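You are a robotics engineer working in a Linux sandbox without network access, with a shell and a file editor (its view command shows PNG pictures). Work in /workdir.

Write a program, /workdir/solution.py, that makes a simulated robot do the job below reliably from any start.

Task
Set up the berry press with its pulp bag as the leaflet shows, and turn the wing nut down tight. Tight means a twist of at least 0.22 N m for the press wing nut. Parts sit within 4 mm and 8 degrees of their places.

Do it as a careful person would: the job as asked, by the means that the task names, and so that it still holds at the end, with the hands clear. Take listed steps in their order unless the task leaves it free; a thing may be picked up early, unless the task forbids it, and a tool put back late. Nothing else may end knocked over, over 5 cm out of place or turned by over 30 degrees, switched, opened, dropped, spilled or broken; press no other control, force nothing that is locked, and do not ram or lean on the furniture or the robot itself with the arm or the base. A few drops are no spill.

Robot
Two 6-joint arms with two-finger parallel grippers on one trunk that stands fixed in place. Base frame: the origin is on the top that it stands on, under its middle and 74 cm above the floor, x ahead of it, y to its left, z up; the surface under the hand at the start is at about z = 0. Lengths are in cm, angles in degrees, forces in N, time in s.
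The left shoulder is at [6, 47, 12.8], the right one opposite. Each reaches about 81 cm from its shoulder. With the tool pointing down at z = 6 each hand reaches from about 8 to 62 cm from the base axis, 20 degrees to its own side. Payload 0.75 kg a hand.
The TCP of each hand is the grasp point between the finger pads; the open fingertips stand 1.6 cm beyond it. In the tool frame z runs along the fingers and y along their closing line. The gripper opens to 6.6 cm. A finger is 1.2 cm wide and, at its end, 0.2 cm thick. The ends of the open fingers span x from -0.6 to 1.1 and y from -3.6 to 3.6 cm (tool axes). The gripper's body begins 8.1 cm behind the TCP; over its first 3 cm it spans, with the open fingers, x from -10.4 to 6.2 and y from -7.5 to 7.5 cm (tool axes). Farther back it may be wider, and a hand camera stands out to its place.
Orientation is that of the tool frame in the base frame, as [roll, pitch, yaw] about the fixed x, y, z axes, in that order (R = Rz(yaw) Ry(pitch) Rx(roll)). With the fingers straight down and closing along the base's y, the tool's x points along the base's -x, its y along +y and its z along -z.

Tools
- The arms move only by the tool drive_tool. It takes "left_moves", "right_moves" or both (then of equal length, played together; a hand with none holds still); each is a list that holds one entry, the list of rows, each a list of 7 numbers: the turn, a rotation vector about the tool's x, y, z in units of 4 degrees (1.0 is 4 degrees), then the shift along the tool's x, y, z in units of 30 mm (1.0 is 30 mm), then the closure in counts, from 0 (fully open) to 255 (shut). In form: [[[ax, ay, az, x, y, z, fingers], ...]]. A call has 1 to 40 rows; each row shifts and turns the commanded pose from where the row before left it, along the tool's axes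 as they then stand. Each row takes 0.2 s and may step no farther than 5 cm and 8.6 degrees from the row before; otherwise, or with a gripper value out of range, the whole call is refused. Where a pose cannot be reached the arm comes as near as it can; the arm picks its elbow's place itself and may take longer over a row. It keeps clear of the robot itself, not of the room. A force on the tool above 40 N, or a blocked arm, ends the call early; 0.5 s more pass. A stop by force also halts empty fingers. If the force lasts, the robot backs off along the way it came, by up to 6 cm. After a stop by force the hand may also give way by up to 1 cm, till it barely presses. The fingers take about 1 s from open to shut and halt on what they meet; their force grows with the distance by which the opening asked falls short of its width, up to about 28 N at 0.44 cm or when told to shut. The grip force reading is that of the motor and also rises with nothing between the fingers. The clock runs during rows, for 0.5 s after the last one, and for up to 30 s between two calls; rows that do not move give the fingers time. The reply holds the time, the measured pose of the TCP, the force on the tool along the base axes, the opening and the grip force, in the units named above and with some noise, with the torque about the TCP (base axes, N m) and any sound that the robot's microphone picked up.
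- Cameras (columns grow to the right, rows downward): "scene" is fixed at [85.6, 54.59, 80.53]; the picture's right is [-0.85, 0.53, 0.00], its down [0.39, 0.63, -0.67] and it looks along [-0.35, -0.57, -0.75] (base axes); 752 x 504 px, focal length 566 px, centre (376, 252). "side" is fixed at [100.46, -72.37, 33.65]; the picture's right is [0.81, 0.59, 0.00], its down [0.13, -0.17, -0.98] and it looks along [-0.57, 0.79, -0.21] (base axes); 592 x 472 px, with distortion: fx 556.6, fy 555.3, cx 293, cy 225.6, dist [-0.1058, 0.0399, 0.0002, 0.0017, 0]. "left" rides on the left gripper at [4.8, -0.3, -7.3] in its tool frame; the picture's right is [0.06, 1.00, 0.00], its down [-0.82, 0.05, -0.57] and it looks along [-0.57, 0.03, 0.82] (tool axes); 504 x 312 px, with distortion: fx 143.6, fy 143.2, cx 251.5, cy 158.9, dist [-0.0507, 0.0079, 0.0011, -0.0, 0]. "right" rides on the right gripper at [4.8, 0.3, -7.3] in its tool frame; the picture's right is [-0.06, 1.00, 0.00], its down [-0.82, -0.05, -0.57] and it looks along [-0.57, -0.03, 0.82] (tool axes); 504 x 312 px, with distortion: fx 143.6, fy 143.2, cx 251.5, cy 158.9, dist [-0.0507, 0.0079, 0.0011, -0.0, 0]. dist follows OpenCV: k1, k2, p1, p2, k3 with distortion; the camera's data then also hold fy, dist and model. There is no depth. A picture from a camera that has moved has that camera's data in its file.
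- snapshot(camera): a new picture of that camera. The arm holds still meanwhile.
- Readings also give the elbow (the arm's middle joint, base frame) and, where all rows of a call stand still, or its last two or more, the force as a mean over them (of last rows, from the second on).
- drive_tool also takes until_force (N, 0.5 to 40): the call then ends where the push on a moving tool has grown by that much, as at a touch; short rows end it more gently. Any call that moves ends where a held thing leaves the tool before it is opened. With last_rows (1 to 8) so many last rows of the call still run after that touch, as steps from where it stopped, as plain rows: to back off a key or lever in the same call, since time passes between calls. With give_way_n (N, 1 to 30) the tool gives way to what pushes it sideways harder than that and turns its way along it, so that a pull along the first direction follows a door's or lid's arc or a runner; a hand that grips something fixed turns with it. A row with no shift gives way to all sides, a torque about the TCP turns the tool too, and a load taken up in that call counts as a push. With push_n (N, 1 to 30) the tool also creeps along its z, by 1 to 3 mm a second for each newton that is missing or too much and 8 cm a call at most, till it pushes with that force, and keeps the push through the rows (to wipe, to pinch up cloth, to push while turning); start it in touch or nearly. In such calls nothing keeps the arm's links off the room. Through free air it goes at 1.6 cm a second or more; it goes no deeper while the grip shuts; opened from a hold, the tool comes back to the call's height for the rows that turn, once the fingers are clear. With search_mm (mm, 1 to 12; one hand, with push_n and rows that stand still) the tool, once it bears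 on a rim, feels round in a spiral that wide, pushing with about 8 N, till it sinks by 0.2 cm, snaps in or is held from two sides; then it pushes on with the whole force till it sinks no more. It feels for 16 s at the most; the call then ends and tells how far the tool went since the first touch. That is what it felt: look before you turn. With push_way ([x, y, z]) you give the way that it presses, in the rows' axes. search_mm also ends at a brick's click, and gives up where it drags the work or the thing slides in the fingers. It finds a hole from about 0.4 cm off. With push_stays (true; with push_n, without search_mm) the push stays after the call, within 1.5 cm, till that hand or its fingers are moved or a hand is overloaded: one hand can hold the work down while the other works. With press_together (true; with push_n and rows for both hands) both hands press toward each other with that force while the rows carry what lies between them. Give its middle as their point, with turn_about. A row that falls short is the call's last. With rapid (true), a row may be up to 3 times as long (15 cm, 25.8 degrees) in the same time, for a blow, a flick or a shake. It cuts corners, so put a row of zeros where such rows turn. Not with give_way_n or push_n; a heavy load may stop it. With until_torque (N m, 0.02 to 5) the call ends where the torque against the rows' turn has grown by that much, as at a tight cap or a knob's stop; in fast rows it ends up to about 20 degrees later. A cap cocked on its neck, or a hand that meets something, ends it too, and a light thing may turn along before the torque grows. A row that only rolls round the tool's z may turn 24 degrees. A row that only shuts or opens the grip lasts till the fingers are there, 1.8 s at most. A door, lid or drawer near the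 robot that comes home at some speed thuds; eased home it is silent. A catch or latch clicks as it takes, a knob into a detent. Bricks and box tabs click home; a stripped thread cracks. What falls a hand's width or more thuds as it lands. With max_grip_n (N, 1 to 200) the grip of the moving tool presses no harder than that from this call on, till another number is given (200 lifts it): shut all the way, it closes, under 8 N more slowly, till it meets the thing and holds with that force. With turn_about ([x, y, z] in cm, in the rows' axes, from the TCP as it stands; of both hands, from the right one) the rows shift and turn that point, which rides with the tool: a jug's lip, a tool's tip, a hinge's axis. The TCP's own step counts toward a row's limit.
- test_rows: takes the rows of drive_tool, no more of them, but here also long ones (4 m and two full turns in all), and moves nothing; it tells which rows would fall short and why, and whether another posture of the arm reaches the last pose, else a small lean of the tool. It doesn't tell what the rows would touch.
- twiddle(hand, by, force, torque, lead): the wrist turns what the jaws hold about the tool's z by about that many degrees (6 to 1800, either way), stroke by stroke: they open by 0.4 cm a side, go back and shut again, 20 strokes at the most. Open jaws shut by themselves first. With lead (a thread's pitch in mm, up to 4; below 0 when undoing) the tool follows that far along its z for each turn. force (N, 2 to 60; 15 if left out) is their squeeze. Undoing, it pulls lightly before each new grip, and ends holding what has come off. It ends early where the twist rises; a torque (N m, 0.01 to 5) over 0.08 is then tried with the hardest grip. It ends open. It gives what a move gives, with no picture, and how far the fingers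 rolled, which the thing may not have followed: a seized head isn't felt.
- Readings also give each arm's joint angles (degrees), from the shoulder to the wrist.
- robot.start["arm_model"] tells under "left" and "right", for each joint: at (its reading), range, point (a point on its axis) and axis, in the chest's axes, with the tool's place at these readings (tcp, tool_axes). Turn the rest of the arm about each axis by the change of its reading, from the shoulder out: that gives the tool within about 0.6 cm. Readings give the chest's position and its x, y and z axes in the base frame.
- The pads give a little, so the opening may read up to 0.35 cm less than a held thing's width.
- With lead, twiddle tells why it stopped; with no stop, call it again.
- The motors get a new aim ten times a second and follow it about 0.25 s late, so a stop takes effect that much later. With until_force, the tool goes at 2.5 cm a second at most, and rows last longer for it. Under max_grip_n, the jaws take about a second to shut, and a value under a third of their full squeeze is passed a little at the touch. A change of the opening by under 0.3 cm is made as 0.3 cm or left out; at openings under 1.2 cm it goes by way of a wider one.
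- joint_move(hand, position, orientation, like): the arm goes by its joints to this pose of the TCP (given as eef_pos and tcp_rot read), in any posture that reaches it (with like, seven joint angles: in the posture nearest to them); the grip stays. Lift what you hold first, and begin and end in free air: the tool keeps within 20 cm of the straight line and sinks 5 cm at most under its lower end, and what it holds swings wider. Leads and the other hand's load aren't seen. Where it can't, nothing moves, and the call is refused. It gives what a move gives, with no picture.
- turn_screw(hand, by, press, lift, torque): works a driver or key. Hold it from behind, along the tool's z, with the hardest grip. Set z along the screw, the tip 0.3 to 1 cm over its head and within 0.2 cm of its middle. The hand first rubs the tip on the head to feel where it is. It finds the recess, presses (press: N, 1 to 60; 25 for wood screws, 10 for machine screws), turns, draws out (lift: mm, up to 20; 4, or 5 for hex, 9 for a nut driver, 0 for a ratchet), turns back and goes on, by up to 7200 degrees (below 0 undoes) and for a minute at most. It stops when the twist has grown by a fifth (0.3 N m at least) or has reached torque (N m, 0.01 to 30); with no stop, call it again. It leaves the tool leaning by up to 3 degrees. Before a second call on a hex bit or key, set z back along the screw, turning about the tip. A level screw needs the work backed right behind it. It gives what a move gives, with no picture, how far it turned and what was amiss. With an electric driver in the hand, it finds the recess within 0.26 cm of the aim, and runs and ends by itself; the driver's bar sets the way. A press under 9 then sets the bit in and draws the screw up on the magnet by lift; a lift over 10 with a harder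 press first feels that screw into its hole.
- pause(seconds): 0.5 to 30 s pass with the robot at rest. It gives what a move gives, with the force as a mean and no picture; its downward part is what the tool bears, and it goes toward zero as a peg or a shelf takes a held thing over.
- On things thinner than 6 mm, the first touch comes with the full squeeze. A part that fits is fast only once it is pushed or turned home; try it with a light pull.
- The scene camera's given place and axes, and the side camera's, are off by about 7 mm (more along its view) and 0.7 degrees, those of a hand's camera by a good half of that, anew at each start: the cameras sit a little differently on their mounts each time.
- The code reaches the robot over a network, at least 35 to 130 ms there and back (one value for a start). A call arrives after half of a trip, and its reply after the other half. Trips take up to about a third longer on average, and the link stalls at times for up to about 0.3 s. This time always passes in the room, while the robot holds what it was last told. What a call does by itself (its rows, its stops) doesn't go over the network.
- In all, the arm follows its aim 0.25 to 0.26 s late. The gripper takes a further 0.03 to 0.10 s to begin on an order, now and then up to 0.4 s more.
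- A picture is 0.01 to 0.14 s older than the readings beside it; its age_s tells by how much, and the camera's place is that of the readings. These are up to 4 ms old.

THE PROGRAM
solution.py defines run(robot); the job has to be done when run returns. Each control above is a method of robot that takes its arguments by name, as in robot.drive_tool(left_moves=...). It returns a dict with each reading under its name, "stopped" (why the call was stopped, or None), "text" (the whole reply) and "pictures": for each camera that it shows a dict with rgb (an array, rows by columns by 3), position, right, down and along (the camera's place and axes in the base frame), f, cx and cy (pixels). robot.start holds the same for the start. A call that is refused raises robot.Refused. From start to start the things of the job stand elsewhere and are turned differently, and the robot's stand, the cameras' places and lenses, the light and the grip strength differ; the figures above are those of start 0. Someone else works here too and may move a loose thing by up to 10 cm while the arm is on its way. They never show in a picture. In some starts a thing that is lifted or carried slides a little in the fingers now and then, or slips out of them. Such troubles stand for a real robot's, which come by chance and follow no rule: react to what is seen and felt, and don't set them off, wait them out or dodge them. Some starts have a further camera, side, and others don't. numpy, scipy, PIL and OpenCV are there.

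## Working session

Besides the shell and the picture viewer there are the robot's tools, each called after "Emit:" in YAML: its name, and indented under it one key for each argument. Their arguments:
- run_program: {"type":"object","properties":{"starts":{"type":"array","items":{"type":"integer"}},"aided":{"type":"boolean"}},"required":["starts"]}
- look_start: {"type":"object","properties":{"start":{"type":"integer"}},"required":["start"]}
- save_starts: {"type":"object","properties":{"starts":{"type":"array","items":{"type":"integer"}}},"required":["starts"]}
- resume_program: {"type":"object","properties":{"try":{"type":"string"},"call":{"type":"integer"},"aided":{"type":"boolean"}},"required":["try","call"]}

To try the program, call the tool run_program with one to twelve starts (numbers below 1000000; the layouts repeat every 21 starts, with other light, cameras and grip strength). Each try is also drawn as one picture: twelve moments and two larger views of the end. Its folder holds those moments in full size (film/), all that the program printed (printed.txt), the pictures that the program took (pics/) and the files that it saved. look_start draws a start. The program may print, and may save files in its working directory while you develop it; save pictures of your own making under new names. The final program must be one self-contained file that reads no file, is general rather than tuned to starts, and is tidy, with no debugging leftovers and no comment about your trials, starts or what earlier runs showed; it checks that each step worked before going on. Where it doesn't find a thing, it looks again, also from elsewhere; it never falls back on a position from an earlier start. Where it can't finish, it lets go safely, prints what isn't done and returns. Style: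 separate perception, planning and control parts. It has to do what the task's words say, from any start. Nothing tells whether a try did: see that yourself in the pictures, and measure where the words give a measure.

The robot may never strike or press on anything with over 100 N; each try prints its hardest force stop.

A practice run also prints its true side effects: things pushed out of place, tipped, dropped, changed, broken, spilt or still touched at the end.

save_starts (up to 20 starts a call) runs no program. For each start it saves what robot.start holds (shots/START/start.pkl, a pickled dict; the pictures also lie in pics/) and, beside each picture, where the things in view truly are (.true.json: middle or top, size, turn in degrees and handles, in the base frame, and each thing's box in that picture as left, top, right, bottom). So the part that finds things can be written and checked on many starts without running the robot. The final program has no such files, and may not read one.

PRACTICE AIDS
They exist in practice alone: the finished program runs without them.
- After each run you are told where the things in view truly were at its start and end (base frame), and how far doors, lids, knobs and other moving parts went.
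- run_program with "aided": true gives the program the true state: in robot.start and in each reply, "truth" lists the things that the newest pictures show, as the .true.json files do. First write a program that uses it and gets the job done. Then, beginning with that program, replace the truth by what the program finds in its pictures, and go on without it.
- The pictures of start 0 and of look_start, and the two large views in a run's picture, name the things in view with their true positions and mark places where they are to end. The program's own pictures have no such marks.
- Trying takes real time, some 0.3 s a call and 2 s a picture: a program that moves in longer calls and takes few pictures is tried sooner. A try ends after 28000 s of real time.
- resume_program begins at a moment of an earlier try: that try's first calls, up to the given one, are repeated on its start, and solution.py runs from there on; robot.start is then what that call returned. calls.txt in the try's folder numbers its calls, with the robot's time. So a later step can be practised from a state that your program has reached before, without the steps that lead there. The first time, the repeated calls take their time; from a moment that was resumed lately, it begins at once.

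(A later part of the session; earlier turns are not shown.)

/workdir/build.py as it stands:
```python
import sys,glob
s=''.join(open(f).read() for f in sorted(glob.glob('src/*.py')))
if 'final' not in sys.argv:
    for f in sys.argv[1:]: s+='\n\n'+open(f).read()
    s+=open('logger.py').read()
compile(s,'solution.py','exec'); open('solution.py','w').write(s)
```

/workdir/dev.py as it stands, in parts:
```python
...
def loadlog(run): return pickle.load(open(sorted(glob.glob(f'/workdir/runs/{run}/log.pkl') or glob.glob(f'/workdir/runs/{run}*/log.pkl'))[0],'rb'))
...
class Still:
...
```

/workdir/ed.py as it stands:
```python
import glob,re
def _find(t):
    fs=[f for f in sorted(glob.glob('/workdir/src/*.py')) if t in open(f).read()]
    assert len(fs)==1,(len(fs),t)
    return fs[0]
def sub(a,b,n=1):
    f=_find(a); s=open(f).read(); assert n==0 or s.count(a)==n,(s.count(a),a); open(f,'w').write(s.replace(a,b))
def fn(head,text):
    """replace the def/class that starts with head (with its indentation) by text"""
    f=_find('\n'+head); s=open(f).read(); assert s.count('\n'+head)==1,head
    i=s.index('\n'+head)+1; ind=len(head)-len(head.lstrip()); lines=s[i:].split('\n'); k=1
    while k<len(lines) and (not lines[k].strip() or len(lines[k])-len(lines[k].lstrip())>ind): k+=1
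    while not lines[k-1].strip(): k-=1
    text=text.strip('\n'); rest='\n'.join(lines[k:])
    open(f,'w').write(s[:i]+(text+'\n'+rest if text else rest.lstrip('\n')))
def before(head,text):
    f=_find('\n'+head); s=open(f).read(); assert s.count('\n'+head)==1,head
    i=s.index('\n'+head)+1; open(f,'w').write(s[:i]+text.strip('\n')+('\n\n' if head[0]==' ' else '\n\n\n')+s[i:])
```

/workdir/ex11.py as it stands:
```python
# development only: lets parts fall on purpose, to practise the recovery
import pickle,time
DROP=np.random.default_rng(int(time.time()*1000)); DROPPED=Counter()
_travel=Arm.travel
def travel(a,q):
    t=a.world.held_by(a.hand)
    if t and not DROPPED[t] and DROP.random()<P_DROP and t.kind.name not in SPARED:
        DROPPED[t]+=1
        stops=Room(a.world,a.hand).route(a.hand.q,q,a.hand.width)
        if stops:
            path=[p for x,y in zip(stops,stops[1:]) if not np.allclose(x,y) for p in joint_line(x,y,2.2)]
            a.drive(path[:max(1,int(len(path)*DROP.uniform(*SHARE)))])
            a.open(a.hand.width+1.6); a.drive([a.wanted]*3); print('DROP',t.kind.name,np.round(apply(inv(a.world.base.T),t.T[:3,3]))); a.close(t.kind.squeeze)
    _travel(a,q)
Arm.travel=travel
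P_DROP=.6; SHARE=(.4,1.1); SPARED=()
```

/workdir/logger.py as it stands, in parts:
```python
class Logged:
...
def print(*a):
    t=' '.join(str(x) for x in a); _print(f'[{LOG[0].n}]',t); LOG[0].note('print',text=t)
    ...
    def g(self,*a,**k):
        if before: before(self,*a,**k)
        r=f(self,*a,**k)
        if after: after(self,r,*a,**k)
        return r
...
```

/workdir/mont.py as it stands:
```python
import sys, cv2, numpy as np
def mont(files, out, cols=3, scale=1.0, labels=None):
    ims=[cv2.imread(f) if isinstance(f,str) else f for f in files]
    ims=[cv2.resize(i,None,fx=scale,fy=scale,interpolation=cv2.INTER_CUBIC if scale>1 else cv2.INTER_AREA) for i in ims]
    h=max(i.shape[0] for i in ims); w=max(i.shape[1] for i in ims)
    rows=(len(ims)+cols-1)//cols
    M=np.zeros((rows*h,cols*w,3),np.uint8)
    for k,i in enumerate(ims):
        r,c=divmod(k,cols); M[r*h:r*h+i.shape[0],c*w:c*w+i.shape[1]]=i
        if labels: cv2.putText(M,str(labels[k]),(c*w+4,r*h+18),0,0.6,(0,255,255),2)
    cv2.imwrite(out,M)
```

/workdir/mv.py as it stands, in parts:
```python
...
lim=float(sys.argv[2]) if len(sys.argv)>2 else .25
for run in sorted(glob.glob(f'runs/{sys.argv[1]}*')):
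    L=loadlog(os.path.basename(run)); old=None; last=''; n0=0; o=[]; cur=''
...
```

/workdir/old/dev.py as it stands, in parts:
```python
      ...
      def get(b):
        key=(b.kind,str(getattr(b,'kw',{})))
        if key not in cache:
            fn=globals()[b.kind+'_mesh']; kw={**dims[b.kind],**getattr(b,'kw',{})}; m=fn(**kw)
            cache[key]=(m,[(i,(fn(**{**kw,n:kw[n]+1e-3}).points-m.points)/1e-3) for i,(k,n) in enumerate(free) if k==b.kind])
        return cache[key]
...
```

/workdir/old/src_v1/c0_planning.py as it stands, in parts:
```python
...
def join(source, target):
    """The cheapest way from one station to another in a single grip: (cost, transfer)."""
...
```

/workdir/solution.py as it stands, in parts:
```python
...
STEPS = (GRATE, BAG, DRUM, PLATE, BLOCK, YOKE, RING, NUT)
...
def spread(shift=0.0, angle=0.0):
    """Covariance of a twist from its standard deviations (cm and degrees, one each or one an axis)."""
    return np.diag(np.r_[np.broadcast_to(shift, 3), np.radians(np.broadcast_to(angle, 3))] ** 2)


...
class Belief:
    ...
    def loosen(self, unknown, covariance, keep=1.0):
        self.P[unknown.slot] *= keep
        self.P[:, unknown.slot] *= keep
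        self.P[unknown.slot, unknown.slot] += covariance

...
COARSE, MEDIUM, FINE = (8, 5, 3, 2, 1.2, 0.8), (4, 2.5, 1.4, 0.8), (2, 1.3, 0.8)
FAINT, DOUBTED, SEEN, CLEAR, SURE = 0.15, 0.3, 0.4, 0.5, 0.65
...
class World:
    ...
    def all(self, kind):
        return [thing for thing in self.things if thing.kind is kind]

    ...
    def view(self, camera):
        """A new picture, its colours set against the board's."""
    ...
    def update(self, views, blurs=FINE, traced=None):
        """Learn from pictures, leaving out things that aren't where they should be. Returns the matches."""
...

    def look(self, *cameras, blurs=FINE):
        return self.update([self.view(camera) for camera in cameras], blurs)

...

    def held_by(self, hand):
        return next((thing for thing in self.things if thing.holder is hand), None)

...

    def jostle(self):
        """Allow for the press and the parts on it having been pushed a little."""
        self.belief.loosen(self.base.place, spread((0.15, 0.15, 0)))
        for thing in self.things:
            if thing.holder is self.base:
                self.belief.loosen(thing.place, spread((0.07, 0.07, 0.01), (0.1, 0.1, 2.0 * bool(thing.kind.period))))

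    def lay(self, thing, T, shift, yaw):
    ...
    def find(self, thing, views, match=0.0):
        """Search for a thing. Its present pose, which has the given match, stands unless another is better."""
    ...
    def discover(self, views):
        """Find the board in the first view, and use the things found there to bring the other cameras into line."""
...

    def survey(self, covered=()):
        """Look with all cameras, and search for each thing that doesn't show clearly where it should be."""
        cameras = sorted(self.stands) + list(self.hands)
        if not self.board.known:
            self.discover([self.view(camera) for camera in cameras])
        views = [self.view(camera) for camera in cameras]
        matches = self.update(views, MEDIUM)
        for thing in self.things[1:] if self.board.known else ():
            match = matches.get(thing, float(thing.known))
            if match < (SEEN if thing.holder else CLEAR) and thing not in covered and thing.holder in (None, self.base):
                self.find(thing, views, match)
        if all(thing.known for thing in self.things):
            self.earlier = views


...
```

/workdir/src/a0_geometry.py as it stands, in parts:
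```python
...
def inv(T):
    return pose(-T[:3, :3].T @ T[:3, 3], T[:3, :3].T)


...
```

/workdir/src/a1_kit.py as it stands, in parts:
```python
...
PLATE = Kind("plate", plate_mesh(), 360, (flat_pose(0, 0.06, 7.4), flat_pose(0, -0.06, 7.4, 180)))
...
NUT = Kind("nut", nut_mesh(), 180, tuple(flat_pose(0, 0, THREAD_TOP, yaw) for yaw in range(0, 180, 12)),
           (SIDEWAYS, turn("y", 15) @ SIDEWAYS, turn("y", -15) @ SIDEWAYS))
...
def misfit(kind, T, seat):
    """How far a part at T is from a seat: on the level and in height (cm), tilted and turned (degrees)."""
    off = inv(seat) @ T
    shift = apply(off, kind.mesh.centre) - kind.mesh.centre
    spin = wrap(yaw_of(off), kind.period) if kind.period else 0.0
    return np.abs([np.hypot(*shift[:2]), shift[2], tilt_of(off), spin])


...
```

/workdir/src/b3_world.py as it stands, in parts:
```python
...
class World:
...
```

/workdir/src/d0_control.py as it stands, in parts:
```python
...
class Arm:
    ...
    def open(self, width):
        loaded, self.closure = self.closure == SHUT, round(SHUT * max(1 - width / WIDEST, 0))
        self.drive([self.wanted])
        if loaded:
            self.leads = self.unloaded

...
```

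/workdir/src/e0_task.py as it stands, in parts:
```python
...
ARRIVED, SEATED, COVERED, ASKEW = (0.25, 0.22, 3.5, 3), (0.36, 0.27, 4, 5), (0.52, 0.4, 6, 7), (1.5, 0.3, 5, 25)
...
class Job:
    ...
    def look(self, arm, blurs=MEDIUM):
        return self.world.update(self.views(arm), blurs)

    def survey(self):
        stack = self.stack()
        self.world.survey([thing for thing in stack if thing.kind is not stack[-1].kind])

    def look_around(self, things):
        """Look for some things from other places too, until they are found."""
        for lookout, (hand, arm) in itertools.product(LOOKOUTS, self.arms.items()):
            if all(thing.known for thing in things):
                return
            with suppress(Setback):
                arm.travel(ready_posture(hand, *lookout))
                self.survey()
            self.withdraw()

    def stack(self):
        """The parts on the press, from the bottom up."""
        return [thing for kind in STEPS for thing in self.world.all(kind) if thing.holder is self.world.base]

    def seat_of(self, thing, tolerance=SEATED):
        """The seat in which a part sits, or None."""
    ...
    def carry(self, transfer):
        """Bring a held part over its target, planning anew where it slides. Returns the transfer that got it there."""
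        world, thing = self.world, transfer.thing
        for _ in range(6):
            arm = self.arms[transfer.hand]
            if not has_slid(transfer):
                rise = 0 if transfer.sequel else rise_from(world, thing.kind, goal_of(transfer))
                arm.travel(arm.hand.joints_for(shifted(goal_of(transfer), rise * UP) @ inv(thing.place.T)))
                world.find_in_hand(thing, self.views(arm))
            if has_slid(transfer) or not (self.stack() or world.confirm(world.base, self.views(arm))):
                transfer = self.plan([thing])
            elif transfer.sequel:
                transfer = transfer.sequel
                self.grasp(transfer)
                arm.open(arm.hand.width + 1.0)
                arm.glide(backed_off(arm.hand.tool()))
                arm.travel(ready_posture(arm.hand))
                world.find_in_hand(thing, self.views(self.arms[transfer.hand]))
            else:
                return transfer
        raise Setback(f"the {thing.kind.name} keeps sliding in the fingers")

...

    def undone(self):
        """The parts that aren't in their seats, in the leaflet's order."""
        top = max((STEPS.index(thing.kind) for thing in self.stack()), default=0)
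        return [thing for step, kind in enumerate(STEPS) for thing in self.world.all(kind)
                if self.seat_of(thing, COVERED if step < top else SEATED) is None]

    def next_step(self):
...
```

```bash
cd /workdir && export OMP_NUM_THREADS=1 OPENBLAS_NUM_THREADS=1 && cat > dr.py <<'E'
"""dr.py prefix [v]: worst believed misfit of the parts on the press (level, height, tilt, yaw)"""
from dev import *
KINDS=[t.kind for t in World(Still(0)).things]
for run in sorted(glob.glob(f'runs/{sys.argv[1]}*')):
    L=loadlog(os.path.basename(run)); worst={}; last=''
    for name,k,d in L:
        if k=='print': last=d['text']
        if k!='look': continue
        B=d['things'][1][0]; o=''
        for i,(kind,(T,known,holder,m)) in enumerate(zip(KINDS,d['things'])):
            if kind.seats and kind is not NUT and known and not holder:
                f=min((misfit(kind,inv(B)@T,s) for s in kind.seats),key=lambda f:f[0])
                if f[0]<1.5:
                    worst[kind.name]=np.maximum(worst.get(kind.name,0),f)
                    if kind is PLATE: o+=f' {f[0]:.2f}/{f[3]:.1f}({m or 0:.2f})'
        if o and len(sys.argv)>2 and len(d['views'])>1: print(d['n'],last[:11],o,end=' |')
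    print(run[5:],' '.join(f'{n[:2]} {f[0]:.2f}/{f[1]:.2f}/{f[2]:.0f}/{f[3]:.0f}'.replace('0.','.') for n,f in worst.items()))
E
python dr.py '03[24]'; python dr.py '034_start1/' v 2>/dev/null | tail -3; python - <<'E'
import sys; sys.argv=['','034_start1','v']
import glob; g=glob.glob; glob.glob=lambda p,**k: g(p,**k)[:1] if p.startswith('runs/') else g(p,**k)
exec(open('/workdir/dr.py').read())
E
```

```text
032_start10 gr .16/.02/1/0 ba .28/.02/0/0 dr .14/.08/0/0 pl .13/.10/1/2 bl .19/.06/1/2 yo .05/.09/1/3 ri .15/.07/1/0
032_start11 gr .13/.07/1/0 ba .31/.02/1/0 dr .22/.12/0/0 pl .35/.10/1/4 bl .24/.07/1/3 yo .11/.06/1/1 ri .11/.05/1/0
032_start13 gr .13/.08/1/0 ba .23/.05/0/0 dr .14/.10/0/0 pl .22/.10/1/2 bl .24/.07/2/3 yo .12/.08/1/3 ri .12/.06/1/0
032_start2 gr .12/.05/1/0 ba .20/.04/1/0 dr .14/.10/0/0 pl .21/.16/1/1 bl .18/.09/1/0 yo .08/.05/1/0 ri .06/.03/1/0
032_start5 gr .10/.08/1/0 ba .27/.03/1/0 dr .16/.10/0/0 pl .18/.10/1/2 bl .11/.08/1/1 yo .12/.07/1/0 ri .08/.06/1/0
032_start9 gr .18/.04/1/0 ba .24/.03/1/0 dr .08/.08/0/0 pl .19/.11/1/1 bl .12/.07/1/1 yo .09/.06/0/0 ri .18/.06/1/0
034_start1 gr .15/.09/1/0 ba .31/.06/1/0 dr .25/.09/1/0 pl .18/.13/1/8 bl .17/.08/1/1 yo .12/.08/0/1 ri .08/.04/1/0
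034_start12 gr .13/.06/1/0
034_start14 gr .19/.06/0/0 ba .35/.05/1/0 dr .15/.08/0/0 pl .16/.11/1/2 bl .16/.06/1/1 yo .13/.07/1/1 ri .10/.08/2/0
034_start15 gr .08/.05/1/0 ba .33/.02/1/0 dr .28/.08/1/0 pl .24/.12/1/2 bl .09/.07/1/1 yo .12/.06/1/0 ri .11/.06/1/0
034_start16 gr .13/.08/1/0 ba .27/.04/1/0 dr .12/.09/0/0 pl .19/.06/1/2 bl .14/.07/1/1 yo .10/.07/1/1 ri .16/.07/1/0
034_start17 gr .38/.05/1/0 ba .17/.02/1/0 dr .25/.11/0/0 pl .18/.12/1/1 bl .13/.09/1/1 yo .06/.04/1/1 ri .11/.03/1/0
345 release pla  0.11/0.4(0.71) |351 survey  0.11/0.4(0.71) |356 grasp plate  0.11/0.4(0.77) |365 survey  0.10/0.4(0.71) |370 grasp plate  0.10/0.4(0.77) |381 grasp plate  0.10/0.4(0.77) |385 carry plate  0.11/0.4(0.73) |389 lower plate  0.11/0.4(0.74) |420 lower plate  0.13/0.5(0.71) |426 release pla  0.11/0.1(0.76) 0.16/0.3(0.72) |432 survey  0.11/0.1(0.71) 0.14/0.3(0.72) |437 grasp block  0.10/0.1(0.78) 0.14/0.3(0.79) |449 grasp block  0.10/0.1(0.79) 0.14/0.3(0.79) |460 survey  0.10/0.0(0.71) 0.13/0.4(0.73) |465 grasp block  0.10/0.0(0.78) 0.13/0.4(0.79) |477 grasp block  0.10/0.0(0.79) 0.13/0.4(0.79) |481 carry block  0.11/0.1(0.74) 0.13/0.4(0.73) |487 lower block  0.11/0.1(0.73) 0.13/0.4(0.73) |512 lower block  0.13/0.3(0.65) 0.12/0.0(0.69) |518 release blo  0.11/0.7(0.66) 0.12/0.1(0.65) |524 survey  0.11/0.6(0.69) 0.11/0.1(0.68) |529 grasp block  0.11/0.6(0.75) 0.11/0.1(0.74) |539 grasp block  0.10/0.6(0.75) 0.10/0.2(0.74) |544 carry block  0.11/0.5(0.65) 0.10/0.2(0.64) |549 lower block  0.11/0.4(0.68) 0.10/0.2(0.67) |576 lower block  0.12/0.2(0.58) 0.11/0.8(0.70) |582 release blo  0.16/0.1(0.63) 0.12/0.7(0.63) |589 survey  0.15/0.2(0.69) 0.11/0.7(0.65) |594 grasp yoke   0.15/0.2(0.83) 0.11/0.7(0.75) |610 grasp yoke   0.14/0.1(0.82) 0.10/0.8(0.71) |615 carry yoke   0.14/0.2(0.69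) 0.11/0.7(0.57) |622 lower yoke   0.14/0.1(0.68) 0.12/0.7(0.60) |654 lower yoke   0.13/0.1(0.53) 0.12/0.1(0.47) |660 release yok  0.12/0.0(0.56) 0.15/0.6(0.46) |666 survey  0.12/0.0(0.63) 0.15/0.5(0.65) |671 grasp ring   0.12/0.1(0.82) 0.15/0.5(0.71) |681 grasp ring   0.12/0.1(0.83) 0.15/0.4(0.73) |685 carry ring   0.12/0.1(0.65) 0.15/0.4(0.67) |690 lower ring   0.12/0.1(0.64) 0.15/0.3(0.66) |715 lower ring   0.12/0.2(0.44) 0.18/0.5(0.62) |721 release rin  0.12/0.1(0.56) 0.16/0.3(0.68) |727 survey  0.12/0.2(0.64) 0.15/0.3(0.65) |732 grasp nut l  0.12/0.2(0.68) 0.15/0.3(0.64) |744 grasp nut l  0.11/0.1(0.63) 0.14/0.4(0.68) |749 carry nut l  0.11/0.1(0.62) 0.14/0.4(0.56) |753 lower nut l  0.11/0.1(0.61) 0.14/0.4(0.55) |773 lower nut l  0.12/0.1(0.56) 0.16/0.2(0.52) |779 release nut  0.12/0.0(0.63) 0.16/0.3(0.56) |785 survey  0.12/0.0(0.62) 0.15/0.2(0.66) |791 tighten  0.12/0.1(0.57) 0.16/0.4(0.54) |803 tighten  0.10/0.0(0.61) 0.14/0.3(0.66) |825 stroke 0.06  0.10/0.1(0.62) 0.11/0.7(0.64) |842 stroke 0.06  0.10/0.1(0.58) 0.11/0.7(0.62) |859 stroke 0.02  0.09/0.2(0.58) 0.10/0.8(0.63) |877 stroke 0.06  0.09/0.0(0.57) 0.10/0.8(0.63) |896 stroke 0.04  0.09/0.2(0.61) 0.10/0.8(0.65) |914 stroke 0.04  0.11/0.1(0.61) 0.10/0.6(0.61) |931 stroke 0.01  0.11/0.0(0.61) 0.10/0.7(0.63) |948 stroke 0.03  0.11/0.3(0.59) 0.11/0.8(0.63) |966 stroke 0.04  0.09/0.2(0.62) 0.10/0.6(0.61) |984 stroke 0.08  0.10/0.2(0.59) 0.11/0.5(0.62) |1034 stroke 0.06  0.12/0.3(0.59) 0.12/0.7(0.64) |1081 stroke 0.14  0.11/0.6(0.49) 0.16/1.0(0.58) |1088 survey  0.11/0.7(0.61) 0.15/1.0(0.63) |034_start17 gr .38/.05/1/0 ba .17/.02/1/0 dr .25/.11/0/0 pl .18/.12/1/1 bl .13/.09/1/1 yo .06/.04/1/1 ri .11/.03/1/0
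```

```bash
cd /workdir && export OMP_NUM_THREADS=1 OPENBLAS_NUM_THREADS=1 && sed -i "s/glob.glob(f'runs\/{sys.argv\[1\]}\*')/glob.glob(f'runs\/{sys.argv[1]}') or glob.glob(f'runs\/{sys.argv[1]}*')/" dr.py && python dr.py 034_start1 v | tr '|' '\n' | tail -19 | head -18 | awk '{printf "%s %s; ", $1,$NF}'; python show.py 034_start1 1169:h,1169:sc,1169:si 2.2 240
```

```text
859 0.07/0.4(0.48); 865 0.08/0.2(0.58); 871 0.07/0.2(0.61); 876 0.08/0.2(0.48); 891 0.07/1.5(0.47); 908 0.06/1.1(0.45); 925 0.13/3.3(0.46); 943 0.12/3.0(0.49); 960 0.13/2.1(0.50); 979 0.12/3.5(0.47); 996 0.12/3.4(0.48); 1014 0.11/3.7(0.42); 1031 0.11/4.0(0.41); 1048 0.06/4.6(0.46); 1068 0.08/4.2(0.47); 1115 0.05/5.4(0.46); 1171 0.07/7.8(0.45); 1177 0.07/7.6(0.54); 
```

View /workdir/tmp/a.png

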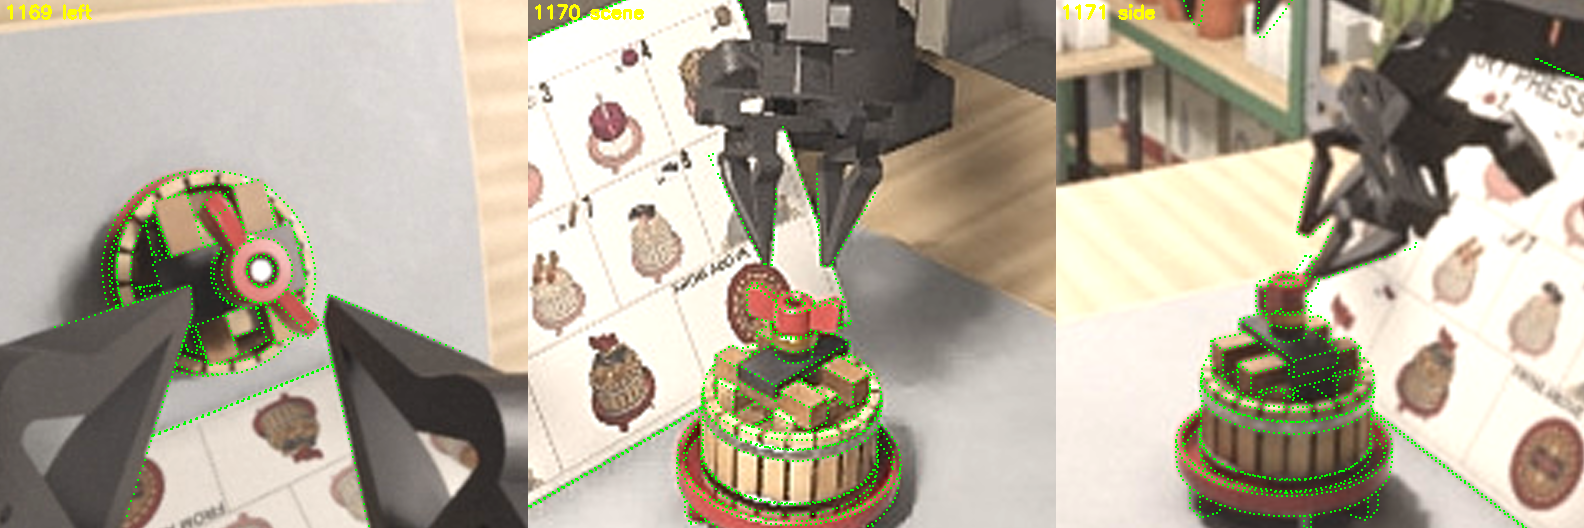

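```bash
cd /workdir && export OMP_NUM_THREADS=1 OPENBLAS_NUM_THREADS=1 && cat > tmp/e.py <<'E'
import sys; sys.path.insert(0,'/workdir')
from ed import *
fn('    def stack(self):','')
fn('    def survey(self):','')
fn('    def look(self, *cameras','')
before('    def held_by(','''
    def stack(self, layers=len(STEPS)):
        """The parts on the press, or those in its uppermost layers, from the bottom up."""
        stack = [[thing for thing in self.all(kind) if thing.holder is self.base] for kind in STEPS]
        return sum([layer for layer in stack if layer][-layers:], [])
''')
fn('    def jostle(','''
    def jostle(self):
        """Allow for the press and the upper parts on it having been pushed a little."""
        self.belief.loosen(self.base.place, spread((0.15, 0.15, 0)))
        for thing in self.stack(3):
            self.belief.loosen(thing.place, spread((0.07, 0.07, 0.01), (0.1, 0.1, 2.0 * bool(thing.kind.period))))
''')
fn('    def survey(self, covered','''
    def survey(self):
        """Look with all cameras, and search for each uncovered thing that doesn't show clearly where it should be."""
        cameras = sorted(self.stands) + list(self.hands)
        if not self.board.known:
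            self.discover([self.view(camera) for camera in cameras])
        views = [self.view(camera) for camera in cameras]
        matches = self.update(views, MEDIUM)
        for thing in self.things[1:] if self.board.known else ():
            match = matches.get(thing, float(thing.known))
            if thing.holder is None and match < CLEAR or thing in self.stack(1) and match < SEEN:
                self.find(thing, views, match)
        if all(thing.known for thing in self.things):
            self.earlier = views
''')
s=open('src/e0_task.py').read().replace('self.survey()','self.world.survey()').replace('not (self.stack() or','not (world.stack() or').replace('self.stack()','self.world.stack()'); open('src/e0_task.py','w').write(s)
fn('    def undone(','''
    def undone(self):
        """The parts that aren't in their seats, in the leaflet's order."""
        return [thing for kind in STEPS for thing in self.world.all(kind)
                if self.seat_of(thing, SEATED if thing in self.world.stack(1) else COVERED) is None]
''')
E
python tmp/e.py && grep -n "stack\|survey" src/e0_task.py && python build.py ex11.py && python -m pyflakes solution.py 2>&1 | head
```

```text
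52:                self.world.survey()
66:        taken = [id(self.seat_of(other, ASKEW)) for other in self.world.stack() if other is not thing]
120:            if has_slid(transfer) or not (world.stack() or world.confirm(world.base, self.views(arm))):
263:                if self.seat_of(thing, SEATED if thing in self.world.stack(1) else COVERED) is None]
267:        loose, stack = self.undone(), self.world.stack()
270:        if stack and STEPS.index(stack[-1].kind) > STEPS.index(loose[0].kind):
271:            return f"take off the {stack[-1].kind.name}", partial(self.handle, stack[-1:], False)
285:        self.world.survey()
297:            self.world.survey()
python3.13: No module named pyflakes
```

Emit:
run_program:
  starts: [12,18,19,20]
  aided: true

```text
start 12: the program ran to its end; ended at 2361 s after 2547 calls; force stops 0; side effects: none; picture: runs/035_start12/film.png
truly, at the start (base frame, cm): berry press base middle [42.9, -2.9, 9.3], turned 89.0 degrees; drain grate middle [56.3, -14.5, 2.2], turned 89.0 degrees; berry pulp bag middle [58.8, -29.4, 2.9], turned 28.0 degrees; slatted press drum middle [40.2, -28.3, 4.4], turned 110.0 degrees; half-round press plate middle [36.0, 14.2, 2.5], turned 89.0 degrees; press block middle [31.6, 24.4, 1.9], turned 99.0 degrees; half-round press plate middle [44.8, 29.9, 2.5], turned -16.0 degrees; press block middle [57.7, 19.0, 1.9], turned -169.0 degrees; press yoke middle [59.9, -2.8, 2.2], turned -176.0 degrees; thrust ring middle [49.9, 9.3, 1.4], turned -118.0 degrees; press wing nut middle [57.0, 28.2, 2.3], turned 171.0 degrees; leaflet middle [21.0, -2.6, 14.2], turned 89.0 degrees; project board middle [37.4, -2.8, 0.5], turned 89.0 degrees
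truly, at the end (base frame, cm): berry press base middle [43.0, -2.7, 9.3], turned 89.0 degrees; berry pulp bag middle [43.1, -2.7, 6.3], turned 53.0 degrees; slatted press drum middle [42.9, -2.7, 7.2], turned 83.0 degrees; half-round press plate middle [45.5, -2.6, 9.9], turned -90.0 degrees; press block middle [42.1, -0.6, 11.9], turned -89.0 degrees; half-round press plate middle [40.1, -2.7, 9.9], turned 90.0 degrees; press block middle [42.9, -4.9, 12.0], turned -90.0 degrees; press yoke middle [57.6, -22.6, 2.2], turned -159.0 degrees; thrust ring middle [49.9, 9.4, 1.4], turned -118.0 degrees; press wing nut middle [57.0, 28.3, 2.3], turned 171.0 degrees; project board middle [37.5, -2.7, 0.5], turned 89.0 degrees; leaflet middle [21.1, -2.5, 14.2], turned 89.0 degrees
[110] DROP bag [ 0.  0. 20.]
[111] Setback: the right hand is empty
[120]  find bag True was 0.00 moved 16.8 [-0.3  0.1  3.5] tilt 0
[120]     match 0.59 err 0.4 true tilt 0 z 6.3
[140] DROP drum [ 0. -0. 19.]
[141] Setback: the right hand is empty
[150]     match 0.29 err 0.4 true tilt 0 z 6.3
[150]  find drum True was 0.00 moved 13.4 [ 0.3 -0.6  5.6] tilt 27
[150]     match 0.51 err 0.5 true tilt 27 z 9.6
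[407] DROP block [ 6. -4. 16.]
[408] Setback: the left hand is empty
[417]  find block True was 0.00 moved 18.6 [16.6 -5.5 -0.1] tilt 0
[417]     match 0.60 err 0.4 true tilt 90 z 1.8
[436] DROP block [21.  6. 13.]
[437] Setback: the left hand is empty
[446]  find block True was 0.00 moved 13.5 [23.1  5.6 -0.1] tilt 0
[446]     match 0.77 err 0.3 true tilt 0 z 1.9
[794] Setback: the block doesn't go down
[1157] Setback: the block doesn't go down
[1681] Setback: the block doesn't go down
[1963] Setback: the block doesn't go down
[2245] Setback: the block doesn't go down
[2547] Giving up: couldn't seat the block
[2547] Not done: the block isn't in its place; the block isn't in its place; the yoke isn't in its place; the ring isn't in its place; the nut isn't in its place; the nut isn't tight

start 18: the program ran to its end; ended at 1004 s after 649 calls; force stops 0; side effects: press pulp was dropped, not set down; press grate was dropped, not set down; press drum was dropped, not set down; picture: runs/035_start18/film.png
truly, at the start (base frame, cm): berry press base middle [43.2, 4.1, 9.3], turned 93.0 degrees; drain grate middle [60.9, 0.3, 2.2], turned -129.0 degrees; berry pulp bag middle [58.2, -27.7, 2.9], turned -89.0 degrees; slatted press drum middle [42.0, -15.6, 4.4], turned -113.0 degrees; half-round press plate middle [35.2, 20.7, 2.5], turned 93.0 degrees; press block middle [28.6, 29.7, 1.9], turned 93.0 degrees; half-round press plate middle [45.4, 21.3, 2.5], turned -87.0 degrees; press block middle [46.9, 38.0, 1.9], turned 136.0 degrees; press yoke middle [54.8, 22.5, 2.2], turned -142.0 degrees; thrust ring middle [46.4, 30.4, 1.4], turned 54.0 degrees; press wing nut middle [60.0, 37.7, 2.3], turned -99.0 degrees; project board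 middle [37.7, 3.8, 0.5], turned 93.0 degrees; leaflet middle [21.4, 2.9, 14.2], turned 93.0 degrees
truly, at the end (base frame, cm): berry press base middle [43.1, 4.3, 9.3], turned 93.0 degrees; berry pulp bag middle [43.3, 4.6, 6.3], turned -127.0 degrees; slatted press drum middle [43.2, 4.3, 7.2], turned 128.0 degrees; half-round press plate middle [34.5, -1.1, 2.5], turned 97.0 degrees; press block middle [28.6, 29.7, 1.9], turned 93.0 degrees; half-round press plate middle [45.7, 4.4, 9.9], turned -87.0 degrees; press block middle [46.9, 38.0, 1.9], turned 136.0 degrees; press yoke middle [54.7, 22.5, 2.2], turned -142.0 degrees; thrust ring middle [46.9, 30.2, 1.4], turned 59.0 degrees; press wing nut middle [60.0, 37.7, 2.3], turned -99.0 degrees; project board middle [37.7, 3.9, 0.5], turned 93.0 degrees; leaflet middle [21.4, 3.0, 14.2], turned 93.0 degrees
[35] Setback: the right hand is empty
[44]  find grate True was 0.34 moved 1.9 [ -3.2 -18.4   0.1] tilt 0
[67] DROP grate [29.  1. 24.]
[68] Setback: the left hand is empty
[72]  find grate True was 0.00 moved 30.7 [46.7  4.5 -0.9] tilt 0
[72]     match 0.74 err 1.2 true tilt 0 z 1.3
[221]     match 0.42 err 0.7 true tilt 0 z 2.9
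[244] DROP bag [ 0.  1. 17.]
[245] Setback: the right hand is empty
[255]  find bag True was 0.00 moved 13.8 [-0.3  0.3  3.5] tilt 2
[255]     match 0.63 err 0.6 true tilt 0 z 6.3
[361] DROP drum [-2.  0. 21.]
[362] Setback: the right hand is empty
[371]     match 0.26 err 0.5 true tilt 0 z 6.3
[371]  find drum True was 0.00 moved 15.1 [-1.9  0.4  6.2] tilt 20
[371]     match 0.57 err 0.5 true tilt 20 z 10.4
[500] DROP plate [13. -2. 19.]
[501] Setback: the left hand is empty
[510]  find plate True was 0.00 moved 19.0 [12.9 -2.1 -0.1] tilt 0
[510]     match 0.73 err 0.4 true tilt 0 z 2.5
[584] DROP plate [-3. 10. 27.]
[585] Setback: the left hand is empty
[594]  find plate True was 0.00 moved 27.1 [-5.3 11.8  0.6] tilt 130
[594]     match 0.53 err 0.3 true tilt 128 z 2.5
[608] Setback: the right hand is blocked
[617] Setback: the plate is out of reach
[621] Setback: the plate is out of reach
[625] Setback: the plate is out of reach
[629] Setback: the plate is out of reach
[633] Setback: the plate is out of reach
[637] Setback: the plate is out of reach
[641] Setback: the plate is out of reach
[645] Setback: the plate is out of reach
[649] Giving up: couldn't seat the plate
[649] Not done: the plate isn't in its place; the block isn't in its place; the block isn't in its place; the yoke isn't in its place; the ring isn't in its place; the nut isn't in its place; the nut isn't tight

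start 19: the program ran to its end; ended at 537 s after 421 calls; force stops 0; side effects: none; picture: runs/035_start19/film.png
truly, at the start (base frame, cm): berry press base middle [42.5, 3.0, 9.3], turned 96.0 degrees; drain grate middle [60.5, 2.9, 2.2], turned -38.0 degrees; berry pulp bag middle [57.7, -18.7, 2.9], turned 176.0 degrees; slatted press drum middle [41.4, -18.3, 4.4], turned 96.0 degrees; half-round press plate middle [33.5, 19.1, 2.5], turned 96.0 degrees; press block middle [37.5, 28.8, 1.9], turned 98.0 degrees; half-round press plate middle [43.7, 20.2, 2.5], turned -84.0 degrees; press block middle [45.2, 36.2, 1.9], turned -8.0 degrees; press yoke middle [55.7, 24.4, 2.2], turned -153.0 degrees; thrust ring middle [57.5, 14.5, 1.4], turned 137.0 degrees; press wing nut middle [54.7, 36.7, 2.3], turned -121.0 degrees; leaflet middle [20.7, 0.5, 14.2], turned 96.0 degrees; project board middle [37.0, 2.4, 0.5], turned 96.0 degrees
truly, at the end (base frame, cm): berry press base middle [42.5, 3.0, 9.3], turned 97.0 degrees; drain grate middle [42.6, 3.1, 5.0], turned -70.0 degrees; berry pulp bag middle [59.9, -16.8, 2.9], turned -166.0 degrees; slatted press drum middle [41.5, -18.2, 4.4], turned 97.0 degrees; half-round press plate middle [33.5, 19.1, 2.5], turned 97.0 degrees; press block middle [37.6, 28.8, 1.9], turned 99.0 degrees; half-round press plate middle [43.7, 20.3, 2.5], turned -83.0 degrees; press block middle [45.2, 36.3, 1.9], turned -8.0 degrees; press yoke middle [55.7, 24.5, 2.2], turned -153.0 degrees; thrust ring middle [57.5, 14.6, 1.4], turned 137.0 degrees; press wing nut middle [54.7, 36.7, 2.3], turned -120.0 degrees; project board middle [37.1, 2.4, 0.5], turned 97.0 degrees; leaflet middle [20.8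, 0.5, 14.2], turned 97.0 degrees
[32] DROP grate [-0. -1. 22.]
[33] Setback: the left hand is empty
[42]  find grate True was 0.00 moved 27.5 [  2.8 -17.7  -0. ] tilt 0
[42]     match 0.76 err 1.0 true tilt 0 z 2.2
[127]     match 0.37 err 1.0 true tilt 0 z 2.9
[135] Setback: the right hand is blocked
[149]     match 0.40 err 1.0 true tilt 0 z 2.9
[158] Setback: the right hand is blocked
[172]     match 0.38 err 0.9 true tilt 0 z 2.9
[181] Setback: the right hand is blocked
[195]     match 0.39 err 1.0 true tilt 0 z 2.9
[205] Setback: the right hand is blocked
[219]     match 0.39 err 1.0 true tilt 0 z 2.9
[228] Setback: the right hand is blocked
[242]     match 0.41 err 1.0 true tilt 0 z 2.9
[250] Setback: the right hand is blocked
[264]     match 0.39 err 1.0 true tilt 0 z 2.9
[276] Setback: the right hand is blocked
[290]     match 0.39 err 0.9 true tilt 0 z 2.9
[306] Setback: the right hand is blocked
[320]     match 0.38 err 0.9 true tilt 0 z 2.9
[330] Setback: the right hand is blocked
[344]     match 0.38 err 0.9 true tilt 0 z 2.9
[360] Setback: the right hand is blocked
[374]     match 0.37 err 0.9 true tilt 0 z 2.9
[386] Setback: the right hand is blocked
[400]     match 0.37 err 0.9 true tilt 0 z 2.9
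[412] Setback: the right hand is blocked
[421] Giving up: couldn't seat the bag
[421] Not done: the bag isn't in its place; the drum isn't in its place; the plate isn't in its place; the plate isn't in its place; the block isn't in its place; the block isn't in its place; the yoke isn't in its place; the ring isn't in its place; the nut isn't in its place; the nut isn't tight

start 20: the program ran to its end; ended at 3000 s after 2918 calls; force stops 0; side effects: none; picture: runs/035_start20/film.png
truly, at the start (base frame, cm): berry press base middle [46.2, -3.1, 9.3], turned 84.0 degrees; drain grate middle [62.8, -7.1, 2.2], turned 148.0 degrees; berry pulp bag middle [55.4, -34.0, 2.9], turned -34.0 degrees; slatted press drum middle [40.7, -23.7, 4.4], turned 84.0 degrees; half-round press plate middle [40.8, 14.5, 2.5], turned 84.0 degrees; press block middle [46.8, 23.2, 1.9], turned 86.0 degrees; half-round press plate middle [51.0, 13.5, 2.5], turned -96.0 degrees; press block middle [39.1, 26.4, 1.9], turned 160.0 degrees; press yoke middle [63.2, 27.4, 2.2], turned -24.0 degrees; thrust ring middle [67.0, 20.6, 1.4], turned 21.0 degrees; press wing nut middle [46.7, 27.3, 2.3], turned -3.0 degrees; leaflet middle [24.4, -1.0, 14.2], turned 84.0 degrees; project board middle [40.7, -2.6, 0.5], turned 84.0 degrees
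truly, at the end (base frame, cm): berry press base middle [46.4, -2.9, 9.3], turned 84.0 degrees; berry pulp bag middle [46.6, -2.6, 6.3], turned -2.0 degrees; slatted press drum middle [46.6, -2.8, 7.2], turned 72.0 degrees; half-round press plate middle [44.0, -2.4, 9.9], turned 81.0 degrees; press block middle [46.3, -22.9, 1.8], turned -160.0 degrees; half-round press plate middle [49.3, -3.3, 9.9], turned -99.0 degrees; press block middle [46.5, -0.8, 11.9], turned -100.0 degrees; press yoke middle [63.2, 27.5, 2.2], turned -24.0 degrees; thrust ring middle [67.1, 20.7, 1.4], turned 21.0 degrees; press wing nut middle [46.8, 27.4, 2.3], turned -3.0 degrees; leaflet middle [24.5, -0.9, 14.2], turned 84.0 degrees; project board middle [40.8, -2.5, 0.5], turned 84.0 degrees
[107] DROP bag [ 0.  0. 20.]
[108] Setback: the right hand is empty
[117]  find bag True was 0.00 moved 17.2 [-0.1 -0.   3.3] tilt 4
[117]     match 0.59 err 1.0 true tilt 0 z 6.3
[214] DROP plate [14.  4. 28.]
[215] Setback: the left hand is empty
[224]  find plate True was 0.00 moved 28.2 [14.4  4.3 -0.1] tilt 0
[224]     match 0.73 err 1.0 true tilt 0 z 2.5
[314] DROP plate [ 3. -1. 14.]
[315] Setback: the left hand is empty
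[324]  find plate True was 0.00 moved 3.9 [ 3.5 -1.4  9.9] tilt 2
[324]     match 0.71 err 0.7 true tilt 0 z 12.3
[528] DROP block [ 6. -5. 26.]
[529] Setback: the left hand is empty
[538]  find block True was 0.00 moved 28.4 [ 16.1 -11.7  -0.1] tilt 0
[538]     match 0.59 err 0.6 true tilt 90 z 1.8
[750] Setback: the block doesn't go down
[999] Setback: the block doesn't go down
[1214] Setback: the block doesn't go down
[1443] Setback: the block doesn't go down
[1675] Setback: the block doesn't go down
[1917] Setback: the block doesn't go down
[2150] Setback: the block doesn't go down
[2371] Setback: the block doesn't go down
[2620] Setback: the block doesn't go down
[2871] Setback: the block doesn't go down
[2918] Giving up: couldn't seat the block
[2918] Not done: the block isn't in its place; the yoke isn't in its place; the ring isn't in its place; the nut isn't in its place; the nut isn't tight
```

```bash
cd /workdir && export OMP_NUM_THREADS=1 OPENBLAS_NUM_THREADS=1 && python tl.py 035_start19 120 136 bagM; python show.py 035_start19 124:h,128:h,124:sc,124:si 2.2 240; python tl.py 035_start19 0 12 basebag | grep LOOK
```

```text
122 LOOK ['scene', 'side', 'left', 'right']  bag 0.73 [ 56.77 -19.17   0.91] tilt 0.1 err [-0.93 -0.47  0.01  0.    0.09]
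122 # grasp bag right cost 1.5 skew 0 base lean 34
123 r [ 40.   -30.95  27.61] lag [0.04 0.01 0.19] F [8 3 3] w 6.1 M [-0.01, -0.06, -0.12] [ 0.24 -0.3  -0.5 ]
124 r [ 53.55 -23.05   6.84] lag [ 0.13 -0.07 -0.07] F [3 0 3] w 6.1 M [-0.05, 0.04, 0.13] [ 0.16 -0.14 -0.3 ]
127 LOOK ['right', 'scene', 'side']  bag 0.37 [ 56.93 -19.32   0.92] tilt 0.1 err [-0.77 -0.63  0.02  0.    0.09]
127 #  find bag True was 0.37 moved 0.0 [-23.5 -12.5   0. ] tilt 0
127 #     match 0.37 err 1.0 true tilt 0 z 2.9
128 r [ 54.35 -22.31   4.63] lag [ 0.06  0.02 -0.06] F [-10  -2   1] w 6.1 M [-0.05, 0.12, -0.02] [ 0.13 -0.19  0.21]
129 LOOK ['right']  bag 0.08 [ 56.93 -19.32   0.92] tilt 0.1
130 r [ 55.36 -21.88   4.17] lag [ 0.51 -0.19  1.29] F [-12  -7  13] w 6.08 M [-0.26, 0.5, -0.07] [ 0.78 -1.26 -0.41]
131 r [ 55.41 -21.85   4.16] lag [ 0.56 -0.16  1.29] F [-3 -3 19] w 6.05 M [-0.26, 0.57, -0.14] [ 0.78 -1.4  -0.43]
132 r [ 55.41 -21.85   4.15] lag [ 0.56 -0.16  1.28] F [-2 -4 21] w 6.05 M [-0.4, 0.69, -0.05] [ 0.78 -1.4  -0.43]
133 r [ 55.4  -21.86   4.14] lag [ 0.55 -0.17  1.27] F [-5 -4 21] w 6.0 M [-0.27, 0.57, -0.04] [ 0.78 -1.4  -0.33]
134 r [ 55.38 -21.84   4.14] lag [ 0.54 -0.16  1.27] F [-5 -5 24] w 6.0 M [-0.34, 0.43, -0.29] [ 0.58 -1.49 -0.14]
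135 r [ 55.4  -21.84   4.17] lag [ 0.02 -0.    0.03] F [-3 -2 -2] w 6.05 M [0.07, -0.02, -0.03] [-0.07 -0.07 -0.  ]
135 # Setback: the right hand is blocked
135 # recover
136 r [ 55.4  -21.84   4.18] lag [ 0.02 -0.    0.04] F [-4 -2  0] w 6.05 M [0.03, -0.03, 0.02] [-0.07 -0.07 -0.  ]
10 LOOK ['side']  base 0.75 [41.9   2.44  0.9 ] tilt 0.1 bag 0.76 [ 57.01 -19.13   0.9 ] tilt 0.0
10 LOOK ['left']  base 0.7 [41.92  2.46  0.9 ] tilt 0.0 bag None [ 57.05 -19.12   0.9 ] tilt 0.0
10 LOOK ['right']  base 0.12 [42.09  2.29  0.9 ] tilt 0.0 bag 0.61 [ 57.32 -19.26   0.9 ] tilt 0.0
```

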